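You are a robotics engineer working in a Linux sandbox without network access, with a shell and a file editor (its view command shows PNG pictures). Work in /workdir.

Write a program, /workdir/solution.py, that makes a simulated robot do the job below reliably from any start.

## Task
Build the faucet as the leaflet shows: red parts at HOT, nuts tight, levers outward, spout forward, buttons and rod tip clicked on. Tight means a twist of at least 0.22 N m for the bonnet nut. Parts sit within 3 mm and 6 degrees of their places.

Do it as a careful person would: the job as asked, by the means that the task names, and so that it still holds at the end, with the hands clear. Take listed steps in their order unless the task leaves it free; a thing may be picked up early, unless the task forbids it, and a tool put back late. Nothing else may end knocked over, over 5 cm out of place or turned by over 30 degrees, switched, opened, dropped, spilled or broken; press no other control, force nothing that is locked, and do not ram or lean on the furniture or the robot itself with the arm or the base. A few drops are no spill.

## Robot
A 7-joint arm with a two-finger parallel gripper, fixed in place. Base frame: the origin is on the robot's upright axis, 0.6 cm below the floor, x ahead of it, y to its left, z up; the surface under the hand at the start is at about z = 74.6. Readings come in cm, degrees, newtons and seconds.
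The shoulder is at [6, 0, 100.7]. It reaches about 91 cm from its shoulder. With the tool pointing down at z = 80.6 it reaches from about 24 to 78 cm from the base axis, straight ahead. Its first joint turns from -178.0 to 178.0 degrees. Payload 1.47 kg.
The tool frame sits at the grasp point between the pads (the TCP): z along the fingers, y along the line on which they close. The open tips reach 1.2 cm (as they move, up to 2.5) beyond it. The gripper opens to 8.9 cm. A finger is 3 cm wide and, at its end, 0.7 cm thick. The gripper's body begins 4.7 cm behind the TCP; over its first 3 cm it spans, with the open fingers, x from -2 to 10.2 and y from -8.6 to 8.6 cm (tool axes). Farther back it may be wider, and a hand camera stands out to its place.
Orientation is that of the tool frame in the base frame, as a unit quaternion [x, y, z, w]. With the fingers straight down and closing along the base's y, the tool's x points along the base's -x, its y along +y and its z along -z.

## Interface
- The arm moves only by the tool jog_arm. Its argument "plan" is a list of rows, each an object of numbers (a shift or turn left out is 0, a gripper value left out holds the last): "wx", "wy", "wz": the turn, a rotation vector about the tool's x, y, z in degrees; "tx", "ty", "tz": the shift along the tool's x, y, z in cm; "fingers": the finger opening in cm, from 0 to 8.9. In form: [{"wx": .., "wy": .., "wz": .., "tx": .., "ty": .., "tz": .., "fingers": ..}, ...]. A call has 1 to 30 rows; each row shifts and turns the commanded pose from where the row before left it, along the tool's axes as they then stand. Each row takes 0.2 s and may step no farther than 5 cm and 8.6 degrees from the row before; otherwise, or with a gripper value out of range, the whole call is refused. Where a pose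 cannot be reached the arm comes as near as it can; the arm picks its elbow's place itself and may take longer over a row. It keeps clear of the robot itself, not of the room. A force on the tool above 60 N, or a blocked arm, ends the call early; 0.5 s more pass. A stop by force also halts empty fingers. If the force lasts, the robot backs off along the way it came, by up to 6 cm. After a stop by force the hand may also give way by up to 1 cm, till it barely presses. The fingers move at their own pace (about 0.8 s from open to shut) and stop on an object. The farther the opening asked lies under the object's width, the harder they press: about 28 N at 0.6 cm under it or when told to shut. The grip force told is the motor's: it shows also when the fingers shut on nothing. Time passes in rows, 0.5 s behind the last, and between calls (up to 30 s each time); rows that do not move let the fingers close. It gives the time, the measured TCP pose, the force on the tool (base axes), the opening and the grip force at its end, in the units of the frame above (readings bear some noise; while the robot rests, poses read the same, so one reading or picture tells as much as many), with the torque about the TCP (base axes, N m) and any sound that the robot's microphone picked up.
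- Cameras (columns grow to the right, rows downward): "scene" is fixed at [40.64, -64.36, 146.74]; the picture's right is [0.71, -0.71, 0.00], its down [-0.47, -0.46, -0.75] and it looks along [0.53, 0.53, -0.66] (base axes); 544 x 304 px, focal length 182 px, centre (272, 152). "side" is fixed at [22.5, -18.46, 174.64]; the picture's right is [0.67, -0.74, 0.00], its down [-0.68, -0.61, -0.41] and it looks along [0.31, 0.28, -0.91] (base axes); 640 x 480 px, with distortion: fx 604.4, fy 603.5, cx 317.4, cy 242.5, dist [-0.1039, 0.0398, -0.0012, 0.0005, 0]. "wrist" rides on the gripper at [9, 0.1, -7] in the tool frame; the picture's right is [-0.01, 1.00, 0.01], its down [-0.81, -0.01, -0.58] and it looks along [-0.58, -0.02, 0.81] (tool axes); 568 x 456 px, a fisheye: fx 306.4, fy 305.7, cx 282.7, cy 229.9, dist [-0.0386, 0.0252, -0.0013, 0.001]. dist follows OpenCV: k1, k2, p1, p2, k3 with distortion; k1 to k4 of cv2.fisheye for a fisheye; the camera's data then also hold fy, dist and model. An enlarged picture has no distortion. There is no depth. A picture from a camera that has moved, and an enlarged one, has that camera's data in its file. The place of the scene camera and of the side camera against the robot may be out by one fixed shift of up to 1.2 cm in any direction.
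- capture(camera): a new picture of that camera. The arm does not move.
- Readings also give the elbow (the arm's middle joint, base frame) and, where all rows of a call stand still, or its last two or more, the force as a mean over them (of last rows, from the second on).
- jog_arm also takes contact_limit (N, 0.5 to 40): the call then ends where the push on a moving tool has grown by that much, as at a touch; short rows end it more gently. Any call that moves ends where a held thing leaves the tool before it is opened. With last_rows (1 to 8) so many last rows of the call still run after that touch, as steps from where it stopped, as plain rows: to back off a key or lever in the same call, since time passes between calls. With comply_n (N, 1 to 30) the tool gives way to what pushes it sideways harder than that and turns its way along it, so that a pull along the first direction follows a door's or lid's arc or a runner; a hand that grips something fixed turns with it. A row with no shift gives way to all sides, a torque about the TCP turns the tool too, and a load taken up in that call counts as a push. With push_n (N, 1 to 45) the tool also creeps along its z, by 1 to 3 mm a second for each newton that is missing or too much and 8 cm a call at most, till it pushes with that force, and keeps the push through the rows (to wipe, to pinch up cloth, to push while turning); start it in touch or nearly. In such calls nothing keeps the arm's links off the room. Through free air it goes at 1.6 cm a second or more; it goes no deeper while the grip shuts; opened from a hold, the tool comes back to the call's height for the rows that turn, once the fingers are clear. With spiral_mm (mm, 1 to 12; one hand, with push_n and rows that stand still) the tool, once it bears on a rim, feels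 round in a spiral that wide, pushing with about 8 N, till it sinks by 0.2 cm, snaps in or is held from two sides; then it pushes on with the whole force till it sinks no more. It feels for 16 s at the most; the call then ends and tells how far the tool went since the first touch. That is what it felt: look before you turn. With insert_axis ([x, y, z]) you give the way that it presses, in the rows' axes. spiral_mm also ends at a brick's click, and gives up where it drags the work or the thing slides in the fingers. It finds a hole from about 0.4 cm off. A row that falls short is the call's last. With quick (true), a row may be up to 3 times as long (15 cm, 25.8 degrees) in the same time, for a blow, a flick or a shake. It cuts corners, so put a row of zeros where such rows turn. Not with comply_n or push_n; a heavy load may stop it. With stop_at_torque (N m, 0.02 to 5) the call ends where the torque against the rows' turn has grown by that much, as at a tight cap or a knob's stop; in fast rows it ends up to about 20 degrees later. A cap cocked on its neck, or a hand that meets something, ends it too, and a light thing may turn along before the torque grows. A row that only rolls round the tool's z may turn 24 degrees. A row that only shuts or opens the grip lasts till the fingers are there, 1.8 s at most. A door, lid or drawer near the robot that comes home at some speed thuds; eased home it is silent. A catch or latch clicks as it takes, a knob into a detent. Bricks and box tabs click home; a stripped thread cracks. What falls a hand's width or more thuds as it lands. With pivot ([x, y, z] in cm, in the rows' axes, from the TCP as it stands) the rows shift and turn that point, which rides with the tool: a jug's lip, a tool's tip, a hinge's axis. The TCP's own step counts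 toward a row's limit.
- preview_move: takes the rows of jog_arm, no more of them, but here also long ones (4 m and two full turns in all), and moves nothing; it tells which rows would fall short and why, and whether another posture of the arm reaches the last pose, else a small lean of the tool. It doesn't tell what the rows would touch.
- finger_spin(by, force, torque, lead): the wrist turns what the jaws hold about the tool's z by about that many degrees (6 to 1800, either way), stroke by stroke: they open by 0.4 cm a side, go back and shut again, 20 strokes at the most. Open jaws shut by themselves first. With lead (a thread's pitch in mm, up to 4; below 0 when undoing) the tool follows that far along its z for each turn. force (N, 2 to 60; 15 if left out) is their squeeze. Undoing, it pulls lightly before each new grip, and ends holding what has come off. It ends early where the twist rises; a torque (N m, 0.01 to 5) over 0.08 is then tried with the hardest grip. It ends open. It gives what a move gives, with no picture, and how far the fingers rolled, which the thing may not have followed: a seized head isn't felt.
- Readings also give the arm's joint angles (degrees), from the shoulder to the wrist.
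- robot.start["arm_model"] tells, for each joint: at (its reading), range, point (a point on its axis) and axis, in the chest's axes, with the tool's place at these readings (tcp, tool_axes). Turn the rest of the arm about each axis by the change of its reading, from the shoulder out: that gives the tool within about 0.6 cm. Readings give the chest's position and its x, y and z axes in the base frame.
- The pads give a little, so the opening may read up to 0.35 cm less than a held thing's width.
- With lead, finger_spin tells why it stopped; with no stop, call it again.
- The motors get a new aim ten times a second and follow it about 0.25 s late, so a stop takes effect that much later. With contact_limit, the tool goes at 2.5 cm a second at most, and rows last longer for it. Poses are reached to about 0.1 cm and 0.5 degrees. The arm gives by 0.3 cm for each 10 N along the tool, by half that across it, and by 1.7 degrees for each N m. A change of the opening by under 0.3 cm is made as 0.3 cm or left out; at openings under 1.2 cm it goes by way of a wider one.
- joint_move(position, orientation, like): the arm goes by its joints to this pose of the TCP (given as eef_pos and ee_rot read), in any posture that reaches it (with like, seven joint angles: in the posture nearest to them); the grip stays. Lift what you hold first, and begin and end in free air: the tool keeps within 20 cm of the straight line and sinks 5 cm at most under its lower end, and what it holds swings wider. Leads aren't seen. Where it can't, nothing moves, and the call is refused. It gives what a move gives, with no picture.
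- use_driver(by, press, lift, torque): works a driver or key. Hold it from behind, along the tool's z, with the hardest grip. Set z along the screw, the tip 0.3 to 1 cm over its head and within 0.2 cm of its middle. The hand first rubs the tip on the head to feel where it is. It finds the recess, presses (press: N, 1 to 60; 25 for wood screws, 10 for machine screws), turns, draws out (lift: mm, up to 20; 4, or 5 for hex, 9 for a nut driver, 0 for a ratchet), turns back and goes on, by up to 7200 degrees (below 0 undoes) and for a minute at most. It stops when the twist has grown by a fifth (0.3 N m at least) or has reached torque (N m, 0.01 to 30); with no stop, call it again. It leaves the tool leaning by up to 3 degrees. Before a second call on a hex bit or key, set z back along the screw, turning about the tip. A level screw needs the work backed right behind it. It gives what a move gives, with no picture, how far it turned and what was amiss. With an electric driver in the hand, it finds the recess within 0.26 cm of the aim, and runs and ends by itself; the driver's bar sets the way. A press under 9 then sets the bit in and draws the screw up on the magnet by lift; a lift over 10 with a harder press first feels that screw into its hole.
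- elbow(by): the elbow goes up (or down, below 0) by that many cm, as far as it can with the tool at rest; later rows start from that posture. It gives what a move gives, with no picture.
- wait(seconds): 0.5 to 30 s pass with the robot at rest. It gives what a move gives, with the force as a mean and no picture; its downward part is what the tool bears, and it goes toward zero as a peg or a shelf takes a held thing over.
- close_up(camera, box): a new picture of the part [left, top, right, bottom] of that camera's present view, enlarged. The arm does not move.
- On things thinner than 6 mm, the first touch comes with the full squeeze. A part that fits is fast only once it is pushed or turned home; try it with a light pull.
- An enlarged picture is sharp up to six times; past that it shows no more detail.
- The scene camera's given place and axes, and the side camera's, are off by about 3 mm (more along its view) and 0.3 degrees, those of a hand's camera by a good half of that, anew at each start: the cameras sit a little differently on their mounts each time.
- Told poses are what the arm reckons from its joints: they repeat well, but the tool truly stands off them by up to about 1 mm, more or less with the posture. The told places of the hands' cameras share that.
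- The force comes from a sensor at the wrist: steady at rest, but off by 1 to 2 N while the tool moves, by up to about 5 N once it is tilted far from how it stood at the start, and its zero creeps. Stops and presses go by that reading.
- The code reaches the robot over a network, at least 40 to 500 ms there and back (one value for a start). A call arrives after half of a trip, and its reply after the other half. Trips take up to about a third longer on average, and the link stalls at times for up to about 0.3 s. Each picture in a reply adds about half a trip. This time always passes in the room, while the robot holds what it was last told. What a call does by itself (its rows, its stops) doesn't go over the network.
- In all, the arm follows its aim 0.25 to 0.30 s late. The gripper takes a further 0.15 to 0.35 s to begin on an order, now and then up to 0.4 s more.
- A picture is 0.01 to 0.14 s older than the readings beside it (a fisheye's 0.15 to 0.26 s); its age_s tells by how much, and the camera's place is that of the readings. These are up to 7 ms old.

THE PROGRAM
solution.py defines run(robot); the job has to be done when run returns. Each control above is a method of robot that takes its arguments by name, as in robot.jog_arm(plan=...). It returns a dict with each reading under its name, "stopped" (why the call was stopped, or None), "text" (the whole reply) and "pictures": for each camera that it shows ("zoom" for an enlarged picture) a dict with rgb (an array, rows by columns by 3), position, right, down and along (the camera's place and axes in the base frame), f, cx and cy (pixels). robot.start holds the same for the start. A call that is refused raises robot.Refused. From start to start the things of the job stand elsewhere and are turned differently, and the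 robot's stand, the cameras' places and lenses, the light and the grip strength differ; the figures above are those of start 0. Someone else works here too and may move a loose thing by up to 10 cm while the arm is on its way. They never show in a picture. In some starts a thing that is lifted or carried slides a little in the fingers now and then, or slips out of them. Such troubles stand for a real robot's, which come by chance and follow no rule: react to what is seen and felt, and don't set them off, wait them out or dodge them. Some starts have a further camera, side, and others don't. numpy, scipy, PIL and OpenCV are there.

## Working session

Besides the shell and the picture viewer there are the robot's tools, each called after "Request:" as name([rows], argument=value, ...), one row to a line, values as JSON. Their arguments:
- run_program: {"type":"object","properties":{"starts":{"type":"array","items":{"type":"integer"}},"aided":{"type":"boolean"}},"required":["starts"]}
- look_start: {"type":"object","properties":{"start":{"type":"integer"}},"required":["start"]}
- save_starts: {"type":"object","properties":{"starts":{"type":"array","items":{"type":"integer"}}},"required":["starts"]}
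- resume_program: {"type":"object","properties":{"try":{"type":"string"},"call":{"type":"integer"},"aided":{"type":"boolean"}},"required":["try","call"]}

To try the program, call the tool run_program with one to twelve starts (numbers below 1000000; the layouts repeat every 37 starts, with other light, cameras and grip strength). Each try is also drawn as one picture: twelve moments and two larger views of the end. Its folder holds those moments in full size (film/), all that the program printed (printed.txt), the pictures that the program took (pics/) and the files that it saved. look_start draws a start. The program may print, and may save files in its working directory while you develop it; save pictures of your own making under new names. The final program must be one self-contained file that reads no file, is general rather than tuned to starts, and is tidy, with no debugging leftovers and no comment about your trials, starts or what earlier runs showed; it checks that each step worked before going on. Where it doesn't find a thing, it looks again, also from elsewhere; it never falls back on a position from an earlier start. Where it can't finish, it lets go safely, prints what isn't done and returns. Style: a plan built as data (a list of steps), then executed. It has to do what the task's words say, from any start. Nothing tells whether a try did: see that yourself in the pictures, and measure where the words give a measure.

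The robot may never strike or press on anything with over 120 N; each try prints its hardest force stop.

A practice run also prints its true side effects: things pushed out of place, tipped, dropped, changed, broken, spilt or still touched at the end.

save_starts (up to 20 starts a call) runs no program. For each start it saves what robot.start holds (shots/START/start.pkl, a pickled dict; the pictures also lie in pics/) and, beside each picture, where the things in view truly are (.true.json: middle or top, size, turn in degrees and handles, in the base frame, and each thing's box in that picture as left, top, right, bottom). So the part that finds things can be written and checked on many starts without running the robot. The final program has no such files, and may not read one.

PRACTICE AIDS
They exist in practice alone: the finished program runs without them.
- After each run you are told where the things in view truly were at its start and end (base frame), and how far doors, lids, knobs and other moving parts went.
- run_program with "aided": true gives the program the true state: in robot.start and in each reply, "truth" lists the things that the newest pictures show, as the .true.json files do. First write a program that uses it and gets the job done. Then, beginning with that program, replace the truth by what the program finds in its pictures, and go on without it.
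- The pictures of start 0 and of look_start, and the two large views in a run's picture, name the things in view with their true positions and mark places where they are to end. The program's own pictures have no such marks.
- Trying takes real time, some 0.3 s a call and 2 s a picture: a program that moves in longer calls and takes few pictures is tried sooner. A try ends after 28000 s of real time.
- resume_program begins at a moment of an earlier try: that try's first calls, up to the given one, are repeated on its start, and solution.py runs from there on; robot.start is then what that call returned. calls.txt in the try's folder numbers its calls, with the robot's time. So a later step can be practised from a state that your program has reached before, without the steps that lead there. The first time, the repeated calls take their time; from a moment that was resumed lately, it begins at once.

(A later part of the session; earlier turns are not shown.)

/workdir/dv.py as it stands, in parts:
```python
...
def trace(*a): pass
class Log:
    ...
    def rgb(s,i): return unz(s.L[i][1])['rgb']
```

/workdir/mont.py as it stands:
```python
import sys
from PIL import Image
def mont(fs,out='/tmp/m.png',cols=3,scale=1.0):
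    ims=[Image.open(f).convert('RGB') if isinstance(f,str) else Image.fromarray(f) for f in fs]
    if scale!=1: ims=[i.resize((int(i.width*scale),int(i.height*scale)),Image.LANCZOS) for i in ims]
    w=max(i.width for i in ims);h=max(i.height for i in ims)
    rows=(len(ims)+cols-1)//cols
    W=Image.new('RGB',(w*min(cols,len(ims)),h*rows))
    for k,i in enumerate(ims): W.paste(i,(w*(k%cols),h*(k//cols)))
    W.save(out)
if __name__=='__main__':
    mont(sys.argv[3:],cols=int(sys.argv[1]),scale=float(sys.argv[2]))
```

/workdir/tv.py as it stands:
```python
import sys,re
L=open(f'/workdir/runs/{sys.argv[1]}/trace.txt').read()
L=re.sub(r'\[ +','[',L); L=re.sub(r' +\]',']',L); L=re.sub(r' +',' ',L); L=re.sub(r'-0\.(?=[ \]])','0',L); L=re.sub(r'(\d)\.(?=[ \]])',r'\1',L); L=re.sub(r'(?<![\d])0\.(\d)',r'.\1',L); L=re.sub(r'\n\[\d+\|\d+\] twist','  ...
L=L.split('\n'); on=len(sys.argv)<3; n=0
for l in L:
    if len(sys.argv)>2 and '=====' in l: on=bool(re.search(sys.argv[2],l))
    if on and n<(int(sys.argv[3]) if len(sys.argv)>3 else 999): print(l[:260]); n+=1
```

```bash
cd /workdir && python3 tv.py 037_start74 | cut -c1-200 | sed -n 9,52p | grep -v sighted; ./py - <<'E'
from dv import *
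import re
g=lambda im:np.clip(255*(im/255)**(1/1.5),0,255).astype(np.uint8)
L=Log('037_start74'); n=int([l for l in open('runs/037_start74/trace.txt') if 'slipped' in l][0][1:].split('|')[0])
mont([g(L.rgb(i)) for i in (n-3,n-2,n-1,n,n+3,n+4)],cols=3,scale=.7)
E
```

```text
[12|98] ! jog_arm stopped in row 1: the force on the tool changed by as much a [.2 -.4 -.2] w 2.24 before [.7 -.9 -1.1] [-.01 -.02 -.03] at [-9 -48 0]
[14|126] hold kept[0 0 -.01][0 0 0] .57 slid[0 0 -.01][0 0 0] .57
[15|128] host posts d[-.01 .02 0] .59
[15|142] sunk left .00 at[2.64 .03 0] F[0 -1 11]
[15|146] []
[17|157] inspect d[0 0 0][0 .2 -2.9] .64 col1.00
[17|158] ===== 9 rod tip 1011.5 151 7
[19|166] take rod tip sc.58 s0 @[-6.6 -18.7 -2.1] cost .0+.0+.4 lean0 to[3 0 6] []
[22|192] hold kept[-.03 0 .02][0 -.1 0] .80 slid[-.04 0 .02][0 -.2 0] .79
[23|194] host rod d[0 0 0] .85
[23|202] sunk left -.20 at[2.77 .02 6.15] F[0 0 7]
[25|215] inspect d[.04 .04 -.01][0 .1 0] .80 col1.00
[25|215] click
[25|233] pressed tip z8.00 F[-2 -1 49] clicks0 bend[1.26 .32 3.31]
[25|238] PRINT rod tip: it does not catch on this end of the rod
[25|238] take rod tip sc.00 s0 @[2.6 0 7.1] cost .0+.4+.0 lean0 to[-8 24 -3] []
[28|257] hold kept[-.05 -.01 .03][.1 0 0] .83 slid[-.05 -.01 .03][.1 -.1 0] .83
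[28|265] take rod sc.00 s0 @[2.6 0 3.6] cost 4.7+.0+.7 lean45 to[-9 41 -2] []
[31|296] hold kept[.01 .02 .03][.2 0 0] .63 slid[.01 .02 .03][.3 0 0] .66
[33|315] inspect d[.35 .32 -.25][0 .2 0] .10 col.90
[33|315] inspect d[.57 .54 .94][-12.6 -8 .4] .11 col.88
[35|323] inspect d[0 0 0][3.2 2.2 -2.9] .07 col1.00
[35|323] inspect d[0 0 0][3.2 2.2 -2.9] .07 col1.00
[37|332] take rod sc.44 s1 @[-7.5 37.4 -2.3] cost 5.8+.1+1.0 lean75 to[3 0 0] []
[38|344] ! jog_arm stopped in row 1: the force on the tool changed by as much a [.5 -.3 -1.1] w 2.24 before [.5 -1 -1.7] [-.04 -.01 .08] at [-9 40 0]
[40|368] hold kept[.01 .1 .01][-.1 0 0] .13 slid[.77 .04 -.17][-.1 -.1 0] .47
[41|370] host posts d[-.01 -.01 0] .53
[41|375] sunk left 2.22 at[2.63 .01 2.22] F[0 0 9]
[41|378] ! jog_arm stopped in row 3: the held thing left the tool; the commande [.2 .4 -1] w .0 before [.3 .6 .2] [-.02 .03 .04] at [4 -2 8]
[41|378] PRINT lift rod: the part slipped out of the fingers
[46|406] inspect d[0 0 0][3.5 2.6 -2.9] .04 col1.00
[46|406] inspect d[0 0 0][3.5 2.6 -2.9] .04 col1.00
[46|406] search rod
[51|427] search rod
```

View /tmp/m.png

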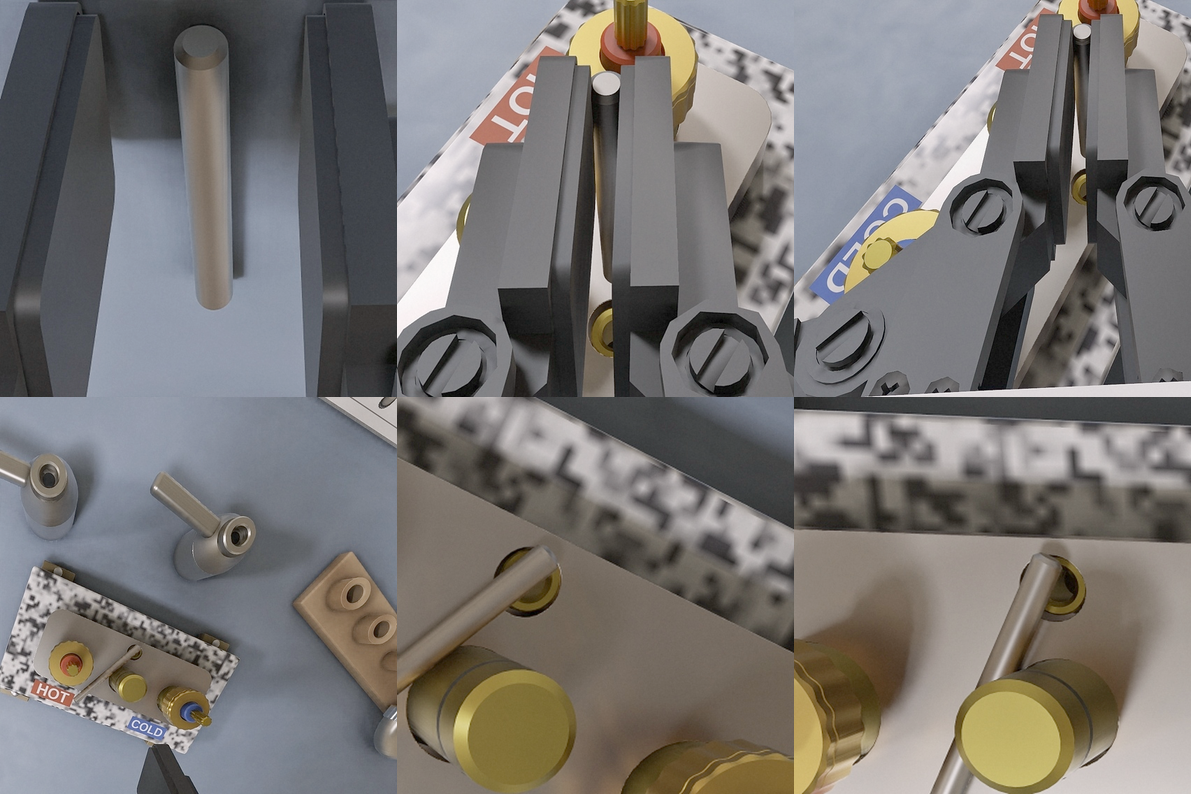

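```bash
cd /workdir && wc -l dev/*.py && cat build.sh
```

```text
   260 dev/a_geom.py
   111 dev/b_model.py
   289 dev/c_view.py
   287 dev/d_arm.py
   112 dev/e_find.py
   317 dev/f_bench.py
    94 dev/g_grasp.py
   722 dev/h_job.py
    66 dev/x0.py
   104 dev/x1.py
     8 dev/x2.py
    89 dev/x3.py
     3 dev/x4.py
     1 dev/x5.py
    22 dev/x_survey.py
  2485 total
#!/bin/bash
cd /workdir; cat dev/[a-h]_*.py "$@" > solution.py
```

```bash
cd /workdir && cat dev/h_job.py | head -520
```

```text
# ---------------------------------------------------------------- handling the parts

class Handler:
    """Finds, takes, carries and sets down the loose parts."""

    CRUISE = 9.0

    def __init__(self, arm):
        self.arm = arm
        self.bench = self.held = self.grasp = None

    @property
    def in_hand(self):
        """The held thing's pose in the tool frame."""
        return inverse(self.grasp.frame)

    def surroundings(self, thing, kept=()):
        return Surroundings(self.arm.linkage, self.bench, thing, kept)

    def clearance(self):
        """A measure of how far a tool pose is too low to pass over the things on the table."""
        disc = cv2.getStructuringElement(cv2.MORPH_ELLIPSE, (17, 17))
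        roof = np.maximum(cv2.dilate(self.bench.heights(), disc) + 2.3, 0 if self.held else self.CRUISE)
        boxes = hand_boxes(self.grasp.width if self.held else WIDEST)
        points = np.vstack([lattice(*np.linspace(low, high, 5).T) for low, high in boxes])
        if self.held:
            points = np.vstack([points, moved(self.in_hand, self.held.kind.body.skin[::5])])
        else:
            points = np.vstack([points, fingertip(2) * Z])

        def lack(tool):
            places = moved(tool, points)
            return (self.bench.level + roof[self.bench.index(places)] - places[:, 2]).max()

        return lack

    def go(self, tool, opening=None):
        if self.held:
            self.arm.carry(tool, self.clearance())
        else:
            self.arm.travel(tool, self.clearance(), opening)

    def look_from(self, spot, points, margin, distance=27):
        """A picture of the points, taken from over a spot."""
        tool = self.arm.viewpoint(spot, distance)
        self.go(self.arm.linkage.raised(tool, max(self.clearance()(tool), 0)), WIDEST)
        return self.arm.look(points, margin)

    def look_about(self, points, margin, count=2):
        """Pictures of the points from their two sides, and a third one from before or behind them."""
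        linkage, middle = self.arm.linkage, np.reshape(points, (-1, 3)).mean(0)
        outward, reach = turn(linkage.bearing(middle) * Z), linkage.range_of(middle)
        offsets = np.array([9 * Y, -9 * Y, (-11 if reach > 38 else 11) * X]) + (np.clip(reach, 24, 78) - reach) * X
        return [self.look_from(middle + moved(outward, offset), points, margin) for offset in offsets[:count]]

    def survey(self, offset=0.0):
        """Looks over the whole table."""
        arm, bench, views = self.arm, self.bench, []
        for column, y in enumerate(np.linspace(-47, 47, 6)):
            for x in (-15, 2, 19)[::1 if column % 2 else -1]:
                spot = moved(bench.faucet, [x, y + offset, -DECK])
                if arm.linkage.range_of(spot) < 95:
                    arm.travel(arm.viewpoint(spot, 40), hand_over(bench.level + 27), WIDEST)
                    views.append(arm.look(spot, 19))
        if bench.table is None:
            bench.chart(views)
        bench.update(views, bench.table & bench.around(arm.linkage.shoulder, 96))

    def search_near(self, spot):
        self.bench.update(self.look_about(spot, 14, 3), self.bench.around(spot, 17))

    def confirm(self, thing):
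        """Has a close look at a loose thing and its neighbours. Gives it as it is seen now, or None."""
        spot, radius = thing.middle, thing.kind.body.radius + 6
        self.bench.update(self.look_about(spot, radius), self.bench.around(spot, radius))
        return next((seen for seen in self.bench.all_of(thing.kind) if length(seen.middle - spot) < 1.2), None)

    def searches(self, kind, near):
        """Looks ever more widely for a thing of a kind, and pauses after each look."""
        bench = self.bench
        yield
        if kind in bench.last_seen:
            yield self.search_near(bench.last_seen[kind])
        yield self.survey(3.0)
        bench.upset.add(kind)
        bench.doubted.clear()
        yield self.search_near(bench.last_seen.get(kind, near))
        covers = [thing for thing in bench.loose if thing.kind.body in (SPOUT, HANDLE) and thing.kind is not kind]
        for cover in sorted(covers, key=lambda thing: -thing.kind.body.radius):
            spot = cover.middle
            self.clear_away(cover)
            yield self.search_near(spot)
        yield self.survey(-6.0)
        for spot in moved(bench.faucet, lattice((-10, 14), (0, *both_ways(24, 48)), [-DECK])):
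            yield self.search_near(spot)

    def locate(self, kind, near):
        """A loose thing of a kind, just seen."""
        for _ in self.searches(kind, near):
            for _ in range(3):
                known = min(self.bench.all_of(kind), key=lambda thing: length(thing.middle - near), default=None)
                seen = known and self.confirm(known)
                if seen:
                    return seen
            trace("note", "search", kind.name)
        raise Impasse(f"no {kind.name} was found")

    def sighted(self, thing):
        """The pose of a thing that lies before the fingers, from a new picture."""
        body = thing.kind.body
        view = self.arm.look(thing.skin, 0.8)
        screens = [(t.kind.body, t.frame) for t in self.bench.fixed + self.bench.loose
                   if t is not thing and length(t.skin - thing.middle).min() < body.radius + 5]
        tilt, swivel = thing.play
        frame, share = refine([view], body, thing.frame, [0.15, 0.15, 0.01 + 0.05 * tilt, tilt, tilt, swivel],
                              0.2 + 0.1 * tilt, screens)
        hidden = len(view.outline(body, frame, screens)[0]) < 0.5 * len(view.outline(body, frame)[0])
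        trace("sighted", thing, frame, share, hidden)
        if hidden:
            return thing.frame
        if share < 0.7 * thing.kind.least or body.apart(frame, thing.frame) > 0.5 + 0.3 * tilt:
            raise Setback(f"the {thing.kind.name} is no longer where it was")
        return frame

    def pick(self, thing, move):
        arm, grasp = self.arm, move.grasp
        thing.frame = move.start.frame
        self.bench.doubted.append(Thing(thing.kind, thing.frame))
        self.bench.balked.append(thing.frame @ grasp.frame)
        self.go(thing.frame @ grasp.frame @ shift(-APPROACH * Z), move.start.opening)
        thing.frame = self.sighted(thing)
        tool = thing.frame @ grasp.frame
        if not arm.feel(tool):
            arm.trim(tool)
            if thing.kind.body is ROD and thing.side:
                # The pads only get past the middle of so thin a thing with the fingertips on the table.
                arm.feel(shift(-0.2 * Z) @ arm.aim, 3.0)
        elif length((tool - arm.tool)[:3, 3]) > 0.25:
            raise Setback(f"the fingers met something on the way to the {thing.kind.name}")
        thing.frame = self.sighted(thing)
        arm.grip(0)
        if abs(arm.opening - grasp.width) > 0.25:
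            raise Setback(f"the fingers missed the {thing.kind.name}")
        off_middle = (inverse(arm.tool) @ thing.frame @ grasp.frame @ shift(2 * Z))[1, 3]
        self.held, self.grasp = thing, grasp._replace(frame=inverse(thing.frame) @ arm.tool @ shift(off_middle * Y))
        arm.held_width = grasp.width
        self.bench.loose = [other for other in self.bench.loose if other is not thing]
        del self.bench.doubted[-1], self.bench.balked[-1]
        arm.move(shift(2.3 * Z) @ arm.aim, step=0.6)

    def check_hold(self):
        """Sees how the held thing now sits in the fingers. Tells whether it has slid."""
        body, lopsided = self.held.kind.body, not self.held.kind.lathed
        if abs(self.arm.opening - self.grasp.width) > 0.3:
            raise Setback(f"the {self.held.kind.name} has slipped")
        view = self.arm.look(moved(self.arm.tool @ self.in_hand, body.skin), min(0.7 + body.radius / 4, 1.6))
        pivot, down, telling = 1.8 * Z, unit(-view.tool[2, :3] * [1, 0, 1]), ROD_ENDS if body is ROD else body

        def fitted(shape, frame, slide, tilt):
            spread = [*(0.04 + slide * np.abs(down)), 0.4, tilt, lopsided]
            change, share = adjust(lambda x: [(view, shape, view.tool @ nudged(frame, x, pivot), ())], spread, 0.15)
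            return nudged(frame, change, pivot), share

        centred, _ = fitted(body, self.in_hand, 0, 0.1)
        kept, share = fitted(telling, centred, 0.06, 0.3 + lopsided)
        # One picture tells little of depth, so a plain slide downward is preferred to one aside or to a tilt.
        leeway = 30 if lopsided else 0 if body is ROD else 9
        tilts = ticks(leeway, 3)
        steps = lattice(ticks(1.6, 0.05) + 0.4, ticks(leeway / 50, 0.1), ticks(0.06 * (body is ROD), 0.03))
        rough = best_fit([view], telling, [view.tool @ nudged(centred, np.r_[0, 0, 0, a * Y], pivot) for a in tilts],
                         steps @ [down, np.cross(Y, down), Y] @ view.tool[:3, :3].T, min(0.08, telling.gap),
                         handicaps=np.abs(steps) @ [0.03, 0.3, 0] + 0.02 * np.sqrt(np.abs(tilts))[:, None])
        slid, slid_share = fitted(telling, inverse(view.tool) @ rough, 0.15, 0.5 + leeway / 10)
        trace("hold", self.in_hand, kept, share, slid, slid_share)
        has_slid = slid_share > share + 0.1
        self.grasp = self.grasp._replace(frame=inverse(slid if has_slid else kept))
        return has_slid

    def let_go(self, opening, idle):
        """Opens the fingers once no force is left on them, and draws back. Gives the thing."""
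        arm, thing = self.arm, self.held
        arm.relax(idle)
        thing.frame, self.held = arm.tool @ self.in_hand, None
        arm.grip(opening)
        self.withdraw()
        return thing

    def withdraw(self):
        self.arm.move(self.arm.aim @ shift(-APPROACH * Z), step=1.0)

    def free_places(self, thing, up):
        """Poses for a thing, with this side up, on a clear spot of the table that is in easy reach."""
        bench = self.bench
        free = (bench.table & (bench.heights() <= 0) & ~bench.around(bench.faucet[:3, 3], 15)
                & (moved(inverse(bench.faucet), bench.cells)[..., 0] > -20))
        merit = (np.minimum(bench.depth_in(free), thing.kind.body.radius + 9) - 0.02 * length(bench.cells - thing.middle)
                 - 0.3 * np.maximum(np.abs(self.arm.linkage.range_of(bench.cells) - 50) - 8, 0))
        spot = bench.cells[np.unravel_index(merit.argmax(), merit.shape)]
        rest = thing.kind.rests(up)[0]
        return [shift(spot) @ turn(yaw * Z) @ rest for yaw in range(0, 360, 30)]

    def set_down(self, stance):
        arm, bench = self.arm, self.bench
        self.go(shift(2.5 * Z) @ stance.frame @ self.grasp.frame)
        self.check_hold()
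        idle, tool = arm.force, stance.frame @ self.grasp.frame
        arm.feel(shift(0.6 * Z) @ tool)
        arm.sink(shift(-2.5 * Z) @ tool, 2.5 + self.held.kind.body.radius / 3, idle)
        if arm.force[2] - idle[2] < 2:
            bench.table &= ~bench.around(tool[:3, 3], 8)
            raise Setback("there is no table under the part")
        if self.held.side >= len(self.held.kind.ups):
            bench.upset.add(self.held.kind)
        bench.loose.append(self.let_go(stance.opening, idle))

    def take(self, thing, move, kept=()):
        """Picks a thing up for a move, or else clears away a thing that is in the way. Tells which it did."""
        blockers = self.surroundings(thing, kept).blockers(move)
        trace("take", thing, move, blockers)
        if blockers:
            self.clear_away(blockers[0], (*kept, thing))
        else:
            self.pick(thing, move)
        return not blockers

    def clear_away(self, thing, kept=()):
        seen = self.confirm(thing)
        if seen:
            self.set_aside(seen, kept)

    def moves_aside(self, thing, kept, goals):
        """Moves that take a thing to a clear spot.

        The first ones lay it so that it can go on to the goals, the next ones so that it can be stood up.
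        """
        kind, surroundings = thing.kind, self.surroundings(thing, kept)
        starts, upright = kind.alike(thing.frame), self.free_places(thing, kind.ups[0])
        for grasps, ends in ((kind.firm_grasps, goals), (kind.grasps, upright)) if goals else ():
            for side, up in enumerate(kind.sides):
                onward = [surroundings.best_move(grasps, [place], ends) for place in self.free_places(thing, up)]
                onward = sorted(filter(None, onward), key=lambda move: move.cost)
                for rise in (0, 0.7, 1.4) if side >= len(kind.ups) else [0]:
                    for move in onward:
                        yield surroundings.best_move(kind.grasps, starts, [shift(rise * Z) @ move.start.frame])
        for spins in (starts, kind.alike(thing.frame, 4)):
            yield surroundings.best_move(kind.grasps, spins, self.free_places(thing, kind.sides[thing.side]))

    def set_aside(self, thing, kept=(), goals=()):
        move = next(filter(None, self.moves_aside(thing, kept, goals)), None)
        if not move:
            self.drag_out(thing)
        elif self.take(thing, move, kept):
            self.set_down(move.goal)

    def presses_on(self, thing, way):
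        """Grasps that have the shut fingertips just over a thing's top, or over the far slope of a tube."""
        skin, middle = thing.skin, thing.middle
        crest = skin[skin[:, 2] > skin[:, 2].max() - 0.15]
        spots, costs, spins = [crest[length(crest - middle).argmin()]], [0], range(0, 360, 10)
        if thing.kind.body is SPOUT:
            spots = moved(thing.frame, SPOUT_LINE[3::4]) + 0.75 * Z - 0.6 * unit(way)
            costs = length(spots - middle) + 8 * np.abs(unit(np.gradient(spots, axis=0)) @ unit(way))
            spins = heading(-way) + ticks(40, 20)
        tilts = [(0, (1.3, 0.8, 0, -0.8, -1.3))] * (len(spots) == 1) + [(lean, [1.35]) for lean in (15, 30, 40, 48)]
        presses = [press for spot, cost in zip(spots, costs) for lean, offsets in tilts for press in
                   pinches(spot + 0.7 * Z, 0, 0, spins, [lean], offsets, cost + lean / 20, inverse(thing.frame))]
        return sorted(presses, key=lambda press: press.cost)

    def drag_out(self, thing):
        """Draws a thing that is hemmed in or too far off into the open, with the fingertips pressed on it."""
        arm, bench, skin = self.arm, self.bench, thing.skin
        bench.doubted.append(Thing(thing.kind, thing.frame))
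        surroundings = self.surroundings(thing, bench.loose)
        walls = cKDTree(np.vstack([surroundings.points[surroundings.points[:, 2] > skin[:, 2].min() + 0.3],
                                   bench.cells[~bench.table]])[:, :2])

        def merit(way):
            room = sum(np.sqrt(walls.query((skin + share * way)[:, :2])[0].min()) for share in (0.1, 0.3, 0.6, 1))
            return room - 0.5 * max(arm.linkage.range_of(thing.middle + way) - 70, 0)

        way = shift(max(4 * circle(24), key=merit))
        move = surroundings.best_move(self.presses_on(thing, way[:3, 3]), [thing.frame], [way @ thing.frame])
        if not move:
            raise Setback(f"the fingers can't get at the {thing.kind.name}")
        trace("take", thing, move, [])
        tool = thing.frame @ move.grasp.frame
        self.go(tool, 0)
        idle = arm.rest()
        arm.sink(shift(-1.5 * Z) @ tool, 3 + thing.kind.body.radius, idle)
        trace("pressed", self, idle)
        if moved(arm.tool, box_corners(hand_boxes(0)))[:, 2].min() < skin[:, 2].min() + 0.35:
            raise Setback(f"the {thing.kind.name} is not where it seemed to be")
        arm.move(way @ arm.aim, step=0.4)
        trace("pressed", self, idle)
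        arm.relax(idle)
        thing.frame = way @ thing.frame
        self.withdraw()

    def fetch(self, kind, place):
        """Takes a thing of a kind in a grasp that can bring it to a place. Gives the stance there."""
        goals, near = kind.alike(place), place[:3, 3]
        for _ in range(7):
            thing = self.locate(kind, near)
            move = self.surroundings(thing).best_move(kind.firm_grasps, kind.alike(thing.frame), goals)
            if not move:
                self.set_aside(thing, goals=goals)
            elif self.take(thing, move):
                return move.goal
            near = thing.middle
        raise Setback(f"the {kind.name} can't be taken in a way that fits")

    def put_away(self):
        """Sets the held thing down on the table, however it sits in the fingers."""
        arm, thing = self.arm, self.held
        arm.held_width = arm.opening
        arm.slide(shift(3 * Z) @ arm.aim, 1.0)
        self.grasp = self.grasp._replace(width=arm.opening)
        thing.frame = arm.tool @ self.in_hand
        for up in thing.kind.sides:
            stance = self.surroundings(thing).best_stance(self.free_places(thing, up), self.grasp)
            if stance.cost < np.inf:
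                break
        else:
            spot = self.free_places(thing, thing.kind.ups[0])[0][:3, 3]
            tool = pointing_down(spot, arm.linkage.bearing(spot))
            lowest = moved(tool, [*moved(self.in_hand, thing.kind.body.skin), fingertip(arm.opening) * Z])[:, 2].min()
            stance = Stance(0, shift((self.bench.level - lowest) * Z) @ tool @ self.in_hand, arm.opening + 1.6, [])
        self.set_down(stance)

    def recover(self):
        """Empties the hand and brings it to free air, then looks what has changed round it."""
        arm, bench = self.arm, self.bench
        spot = np.r_[arm.tool[:2, 3], bench.level]
        for _ in range(4):
            try:
                arm.rest()
                if self.held and arm.opening > 0.35:
                    return self.put_away()
                if self.held:
                    bench.upset.add(self.held.kind)
                    bench.last_seen[self.held.kind] = spot
                self.held = None
                arm.grip(arm.opening + 0.6)
                arm.slide(arm.aim @ shift(-3 * Z), 1.0)
                return self.search_near(spot)
            except Setback as setback:
                print(f"while backing off: {setback}")
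        raise Impasse("the hand can't be brought clear")

    def stand_clear(self):
        """Lowers whatever is still held till it bears, lets go, and lifts the hand away."""
        arm = self.arm
        if self.held and arm.opening > 0.35:
            arm.feel(shift((self.bench.level - arm.tool[2, 3]) * Z) @ arm.aim, 3.0)
            arm.grip(arm.opening + 1.0)
        self.held = None
        level = self.bench.level if self.bench else TABLE_ABOUT
        arm.grip(max(arm.opening, 1.2))
        arm.move(arm.linkage.raised(arm.aim, max(hand_over(level + 30)(arm.aim), 0)))


# ---------------------------------------------------------------- the job

FIRM_PUSH = 48.0
SPIN_TORQUE, PROOF_TORQUE = 0.32, 0.26

# place: the fitted part's pose in the faucet's frame, with HOT at +y; entry: its height when it meets
# its host; release: the height at which it is let go; push: the force that the fingers put it on
# with; host: the kind that it is centred on, if not the posts; finish: what is done to it then.
Part = namedtuple("Part", "title kind place entry release push host finish", defaults=(None, None))
SIDES = [("HOT", "red", SPAN), ("COLD", "blue", -SPAN)]
PARTS = [
    Part("cover plate", "cover plate", shift([0, 0, 0]), 5.2, 0.0, 10),
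    *[Part(f"{side} seat", "seat", shift([0, y, 1.2]), 4.2, 3.6, 6) for side, _, y in SIDES],
    *[Part(f"{side} cartridge", f"{colour} cartridge", shift([0, y, 2.6]), 4.2, 2.6, FIRM_PUSH)
      for side, colour, y in SIDES],
    *[Part(f"{side} bonnet nut", "nut", shift([0, y, 3.4]), 6.1, 4.0, 6, finish="tighten") for side, _, y in SIDES],
    Part("lift rod", "rod", shift([GUIDE, 0, 0]), 1.8, 0.0, 6),
    Part("rod tip", "rod tip", shift([GUIDE, 0, 6.2]), 7.2, 6.35, 6, "rod", "click"),
    Part("spout ring", "ring", shift([0, 0, 1.8]), 5.2, 3.4, 6),
    Part("spout", "spout", shift([0, 0, 2.7]), 5.2, 2.7, 12),
    *[Part(f"{side} handle", "handle", shift([0, y, 1.9]) @ turn(np.sign(y) * 90 * Z), 5.0, 1.9, 14, "nut")
      for side, _, y in SIDES],
    *[Part(f"{side} button", f"{colour} button", shift([0, y, 7.5]), 8.2, 7.65, 8, "handle", "click")
      for side, colour, y in SIDES],
]
LIFT_ROD = next(part for part in PARTS if part.kind == "rod")


class Fitter(Handler):
    """Fits the parts to the faucet."""

    ROUNDS = 20

    def __init__(self, arm):
        super().__init__(arm)
        self.hot = None
        self.brought, self.fitted, self.finished = set(), {}, set()

    def look_over(self):
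        faucet, self.hot = find_faucet(self.arm)
        self.bench = Bench(faucet)
        self.survey()

    def place_of(self, part, height=None):
        rise, mirror = 0 if height is None else height - part.place[2, 3], np.diag([1, self.hot, 1, 1])
        return shift(rise * Z) @ self.bench.faucet @ mirror @ part.place @ mirror

    def height_of(self, frame):
        return frame[2, 3] - self.bench.faucet[2, 3]

    def screens(self, thing):
        """The fitted things that may hide some of this one."""
        return [(t.kind.body, t.frame) for t in (self.bench.posts, *self.fitted.values()) if t is not thing]

    def leaning(self, views, rod, screens):
        """The pose of the rod, which leans a little in its guide, and how well it fits the views."""
        upright = shift(rod.frame[:3, 3])
        frame = best_fit(views, ROD, [upright @ turn(lean) for lean in square(3, 1)], square(0, 1), 0.06, screens)
        lean, share = adjust(lambda x: [(view, ROD, frame @ turn(x), screens) for view in views], [1, 1, 0], 0.1)
        return frame @ turn(lean), share

    def mouth_offset(self, part):
        """How far from its nominal place the camera sees the spot where the held part has to go on."""
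        mouth = self.place_of(part, part.entry)[:3, 3]
        hosts = [t for t in self.bench.fixed if t.kind.name == part.host] or [self.bench.posts]
        host = min(hosts, key=lambda thing: length(thing.middle - mouth))
        held = self.held.kind.body
        view = self.arm.look(host.skin[length(host.skin - mouth) < held.radius + 3], 0.7)
        screens = self.screens(host) + [(held, view.tool @ self.in_hand)]
        if host.kind.body is ROD:
            frame, share = self.leaning([view], host, screens)
        else:
            frame, share = refine([view], host.kind.body, host.frame, [0.08, 0.08, 0.01, 0, 0, 0], 0.15, screens)
        trace("host", host, frame, share)
        frame = frame if share > 0.25 else host.frame
        spot = (mouth[2] - frame[2, 3]) * Z if part.host else moved(inverse(host.frame), mouth)
        return (moved(frame, spot) - mouth) * [1, 1, 0]

    def insert(self, part, stance):
        """Puts the held part on or in its host and lets go of it."""
        arm = self.arm

        def tool_for(height, offset):
            return shift(offset + (height - part.release) * Z) @ stance.frame @ self.grasp.frame

        def left():
            return self.height_of(arm.tool @ self.in_hand) - part.release

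        past_rod = -0.8 * self.bench.faucet[:3, 0] if part.kind in ("ring", "spout") else np.zeros(3)
        drops = part.release > part.place[2, 3] + 1
        hover = part.entry + (4.0 if part.kind in ("nut", "handle") else 2.0)
        self.go(tool_for(hover, past_rod))
        for push in np.minimum(part.push * np.array([1, 1.5, 3]), FIRM_PUSH):
            if self.check_hold() and self.surroundings(self.held).stance(stance.frame, self.grasp).cost == np.inf:
                raise Setback("it has slid too far in the fingers")
            offset = self.mouth_offset(part)
            idle, goal = arm.force, tool_for(part.release - (0 if drops else 0.6), offset)
            if not arm.feel(tool_for(part.entry + 0.35, offset + past_rod)):
                arm.feel(tool_for(part.entry + 0.3, offset))
                arm.trim(tool_for(part.entry + 0.3, offset))
            arm.sink(tool_for(part.entry - 0.5, offset), 7, idle)
            if left() < part.entry - part.release - 0.15:
                arm.sink(goal, min(push, FIRM_PUSH / 2), idle)
                if left() > 0.05:
                    arm.sink(goal, push, idle)
            trace("sunk", self, left(), idle)
            if 0.25 < left() < hover - part.release - 1:
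                arm.relax(idle)
                arm.call("jog_arm", plan=[{}] * 3, push_n=8, spiral_mm=4, insert_axis=(-arm.tool[2, :3]).tolist())
                if length((arm.tool - goal)[:2, 3]) < 0.6:
                    goal[:2, 3] = arm.tool[:2, 3]
                    arm.sink(goal, push, idle)
                trace("spiral", self, left(), idle)
            if left() <= 0.25:
                return self.record(part, self.let_go(stance.opening, idle))
            arm.relax(idle)
            arm.move(shift((hover - part.release - left()) * Z) @ arm.aim, step=0.6)
            arm.move(tool_for(hover, past_rod))
        raise Setback("it does not go on")

    def inspect(self, part):
        """The part as it is seen at its place on the faucet, straight or cocked, or None."""
        thing = Thing(KINDS[part.kind], self.place_of(part))
        kind, place = thing.kind, thing.frame
        if kind.body is SEAT:
            view = self.look_from(thing.middle, thing.skin, 2.0, 22)
            bore, rim = (view.sample(view.smooth, moved(place, hoop(*at))).mean(0) for at in ((0.4, 1.4), (1.05, 3)))
            trace("note", "bore", bore, rim)
            return thing if bore[0] - bore[2] < 0.3 * (rim[0] - rim[2]) else None
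        swivels = kind.body in (SPOUT, HANDLE)
        views = self.look_about(np.vstack([thing.skin, moved(place @ turn(180 * swivels * Z), kind.body.skin),
                                           moved(place, circle(8) * 7 * swivels + kind.body.middle[2] * Z)]), 2.0)
        return self.recognise(part, views)

    def recognise(self, part, views):
        """The part as these views show it on its post, or None."""
        kind, place = KINDS[part.kind], self.place_of(part)
        screens, swivel = self.screens(self.fitted.get(part.title)), 2 * (kind.body in (SPOUT, HANDLE))
        rises = np.arange(-0.1, min(part.entry - part.place[2, 3], 3.2), 0.15)
        if swivel:
            frames = [place @ turn(yaw * Z) for yaw in range(0, 360, 3)]
            place = pose(best_fit(views, kind.body, frames, rises[:, None] * Z, 0.12, screens)[:3, :3], place[:3, 3])
        thing = Thing(kind, place)
        for tilt, aside, least in ((0, 0.3, 1.2), (15, 0.6, 1.5)):
            if kind.body is ROD:
                thing.frame, share = self.leaning(views, thing, screens)
            else:
                yaws = ticks(swivel, 1) * (1 + tilt / 8)
                frames = [place @ turn(lean) @ turn(yaw * Z) for lean in square(tilt, 5) for yaw in yaws]
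                frame = best_fit(views, kind.body, frames, lattice(*[ticks(aside, 0.15)] * 2, rises), 0.1, screens)
                spread = [0.15, 0.15, 0.2, 0.3 + tilt / 5, 0.3 + tilt / 5, 2 * swivel]
                thing.frame, share = refine(views, kind.body, frame, spread, 0.15, screens)
            colour = colour_match(views, kind.marks, thing.frame, square(0, 1))[0]
            trace("inspect", self, part, thing, share, colour)
            if share * colour ** 0.5 > least * (kind.least if kind.marks else max(kind.least, 0.26)):
                return thing
        return None

    def reach_for(self, thing, grasps, starts, goals):
```

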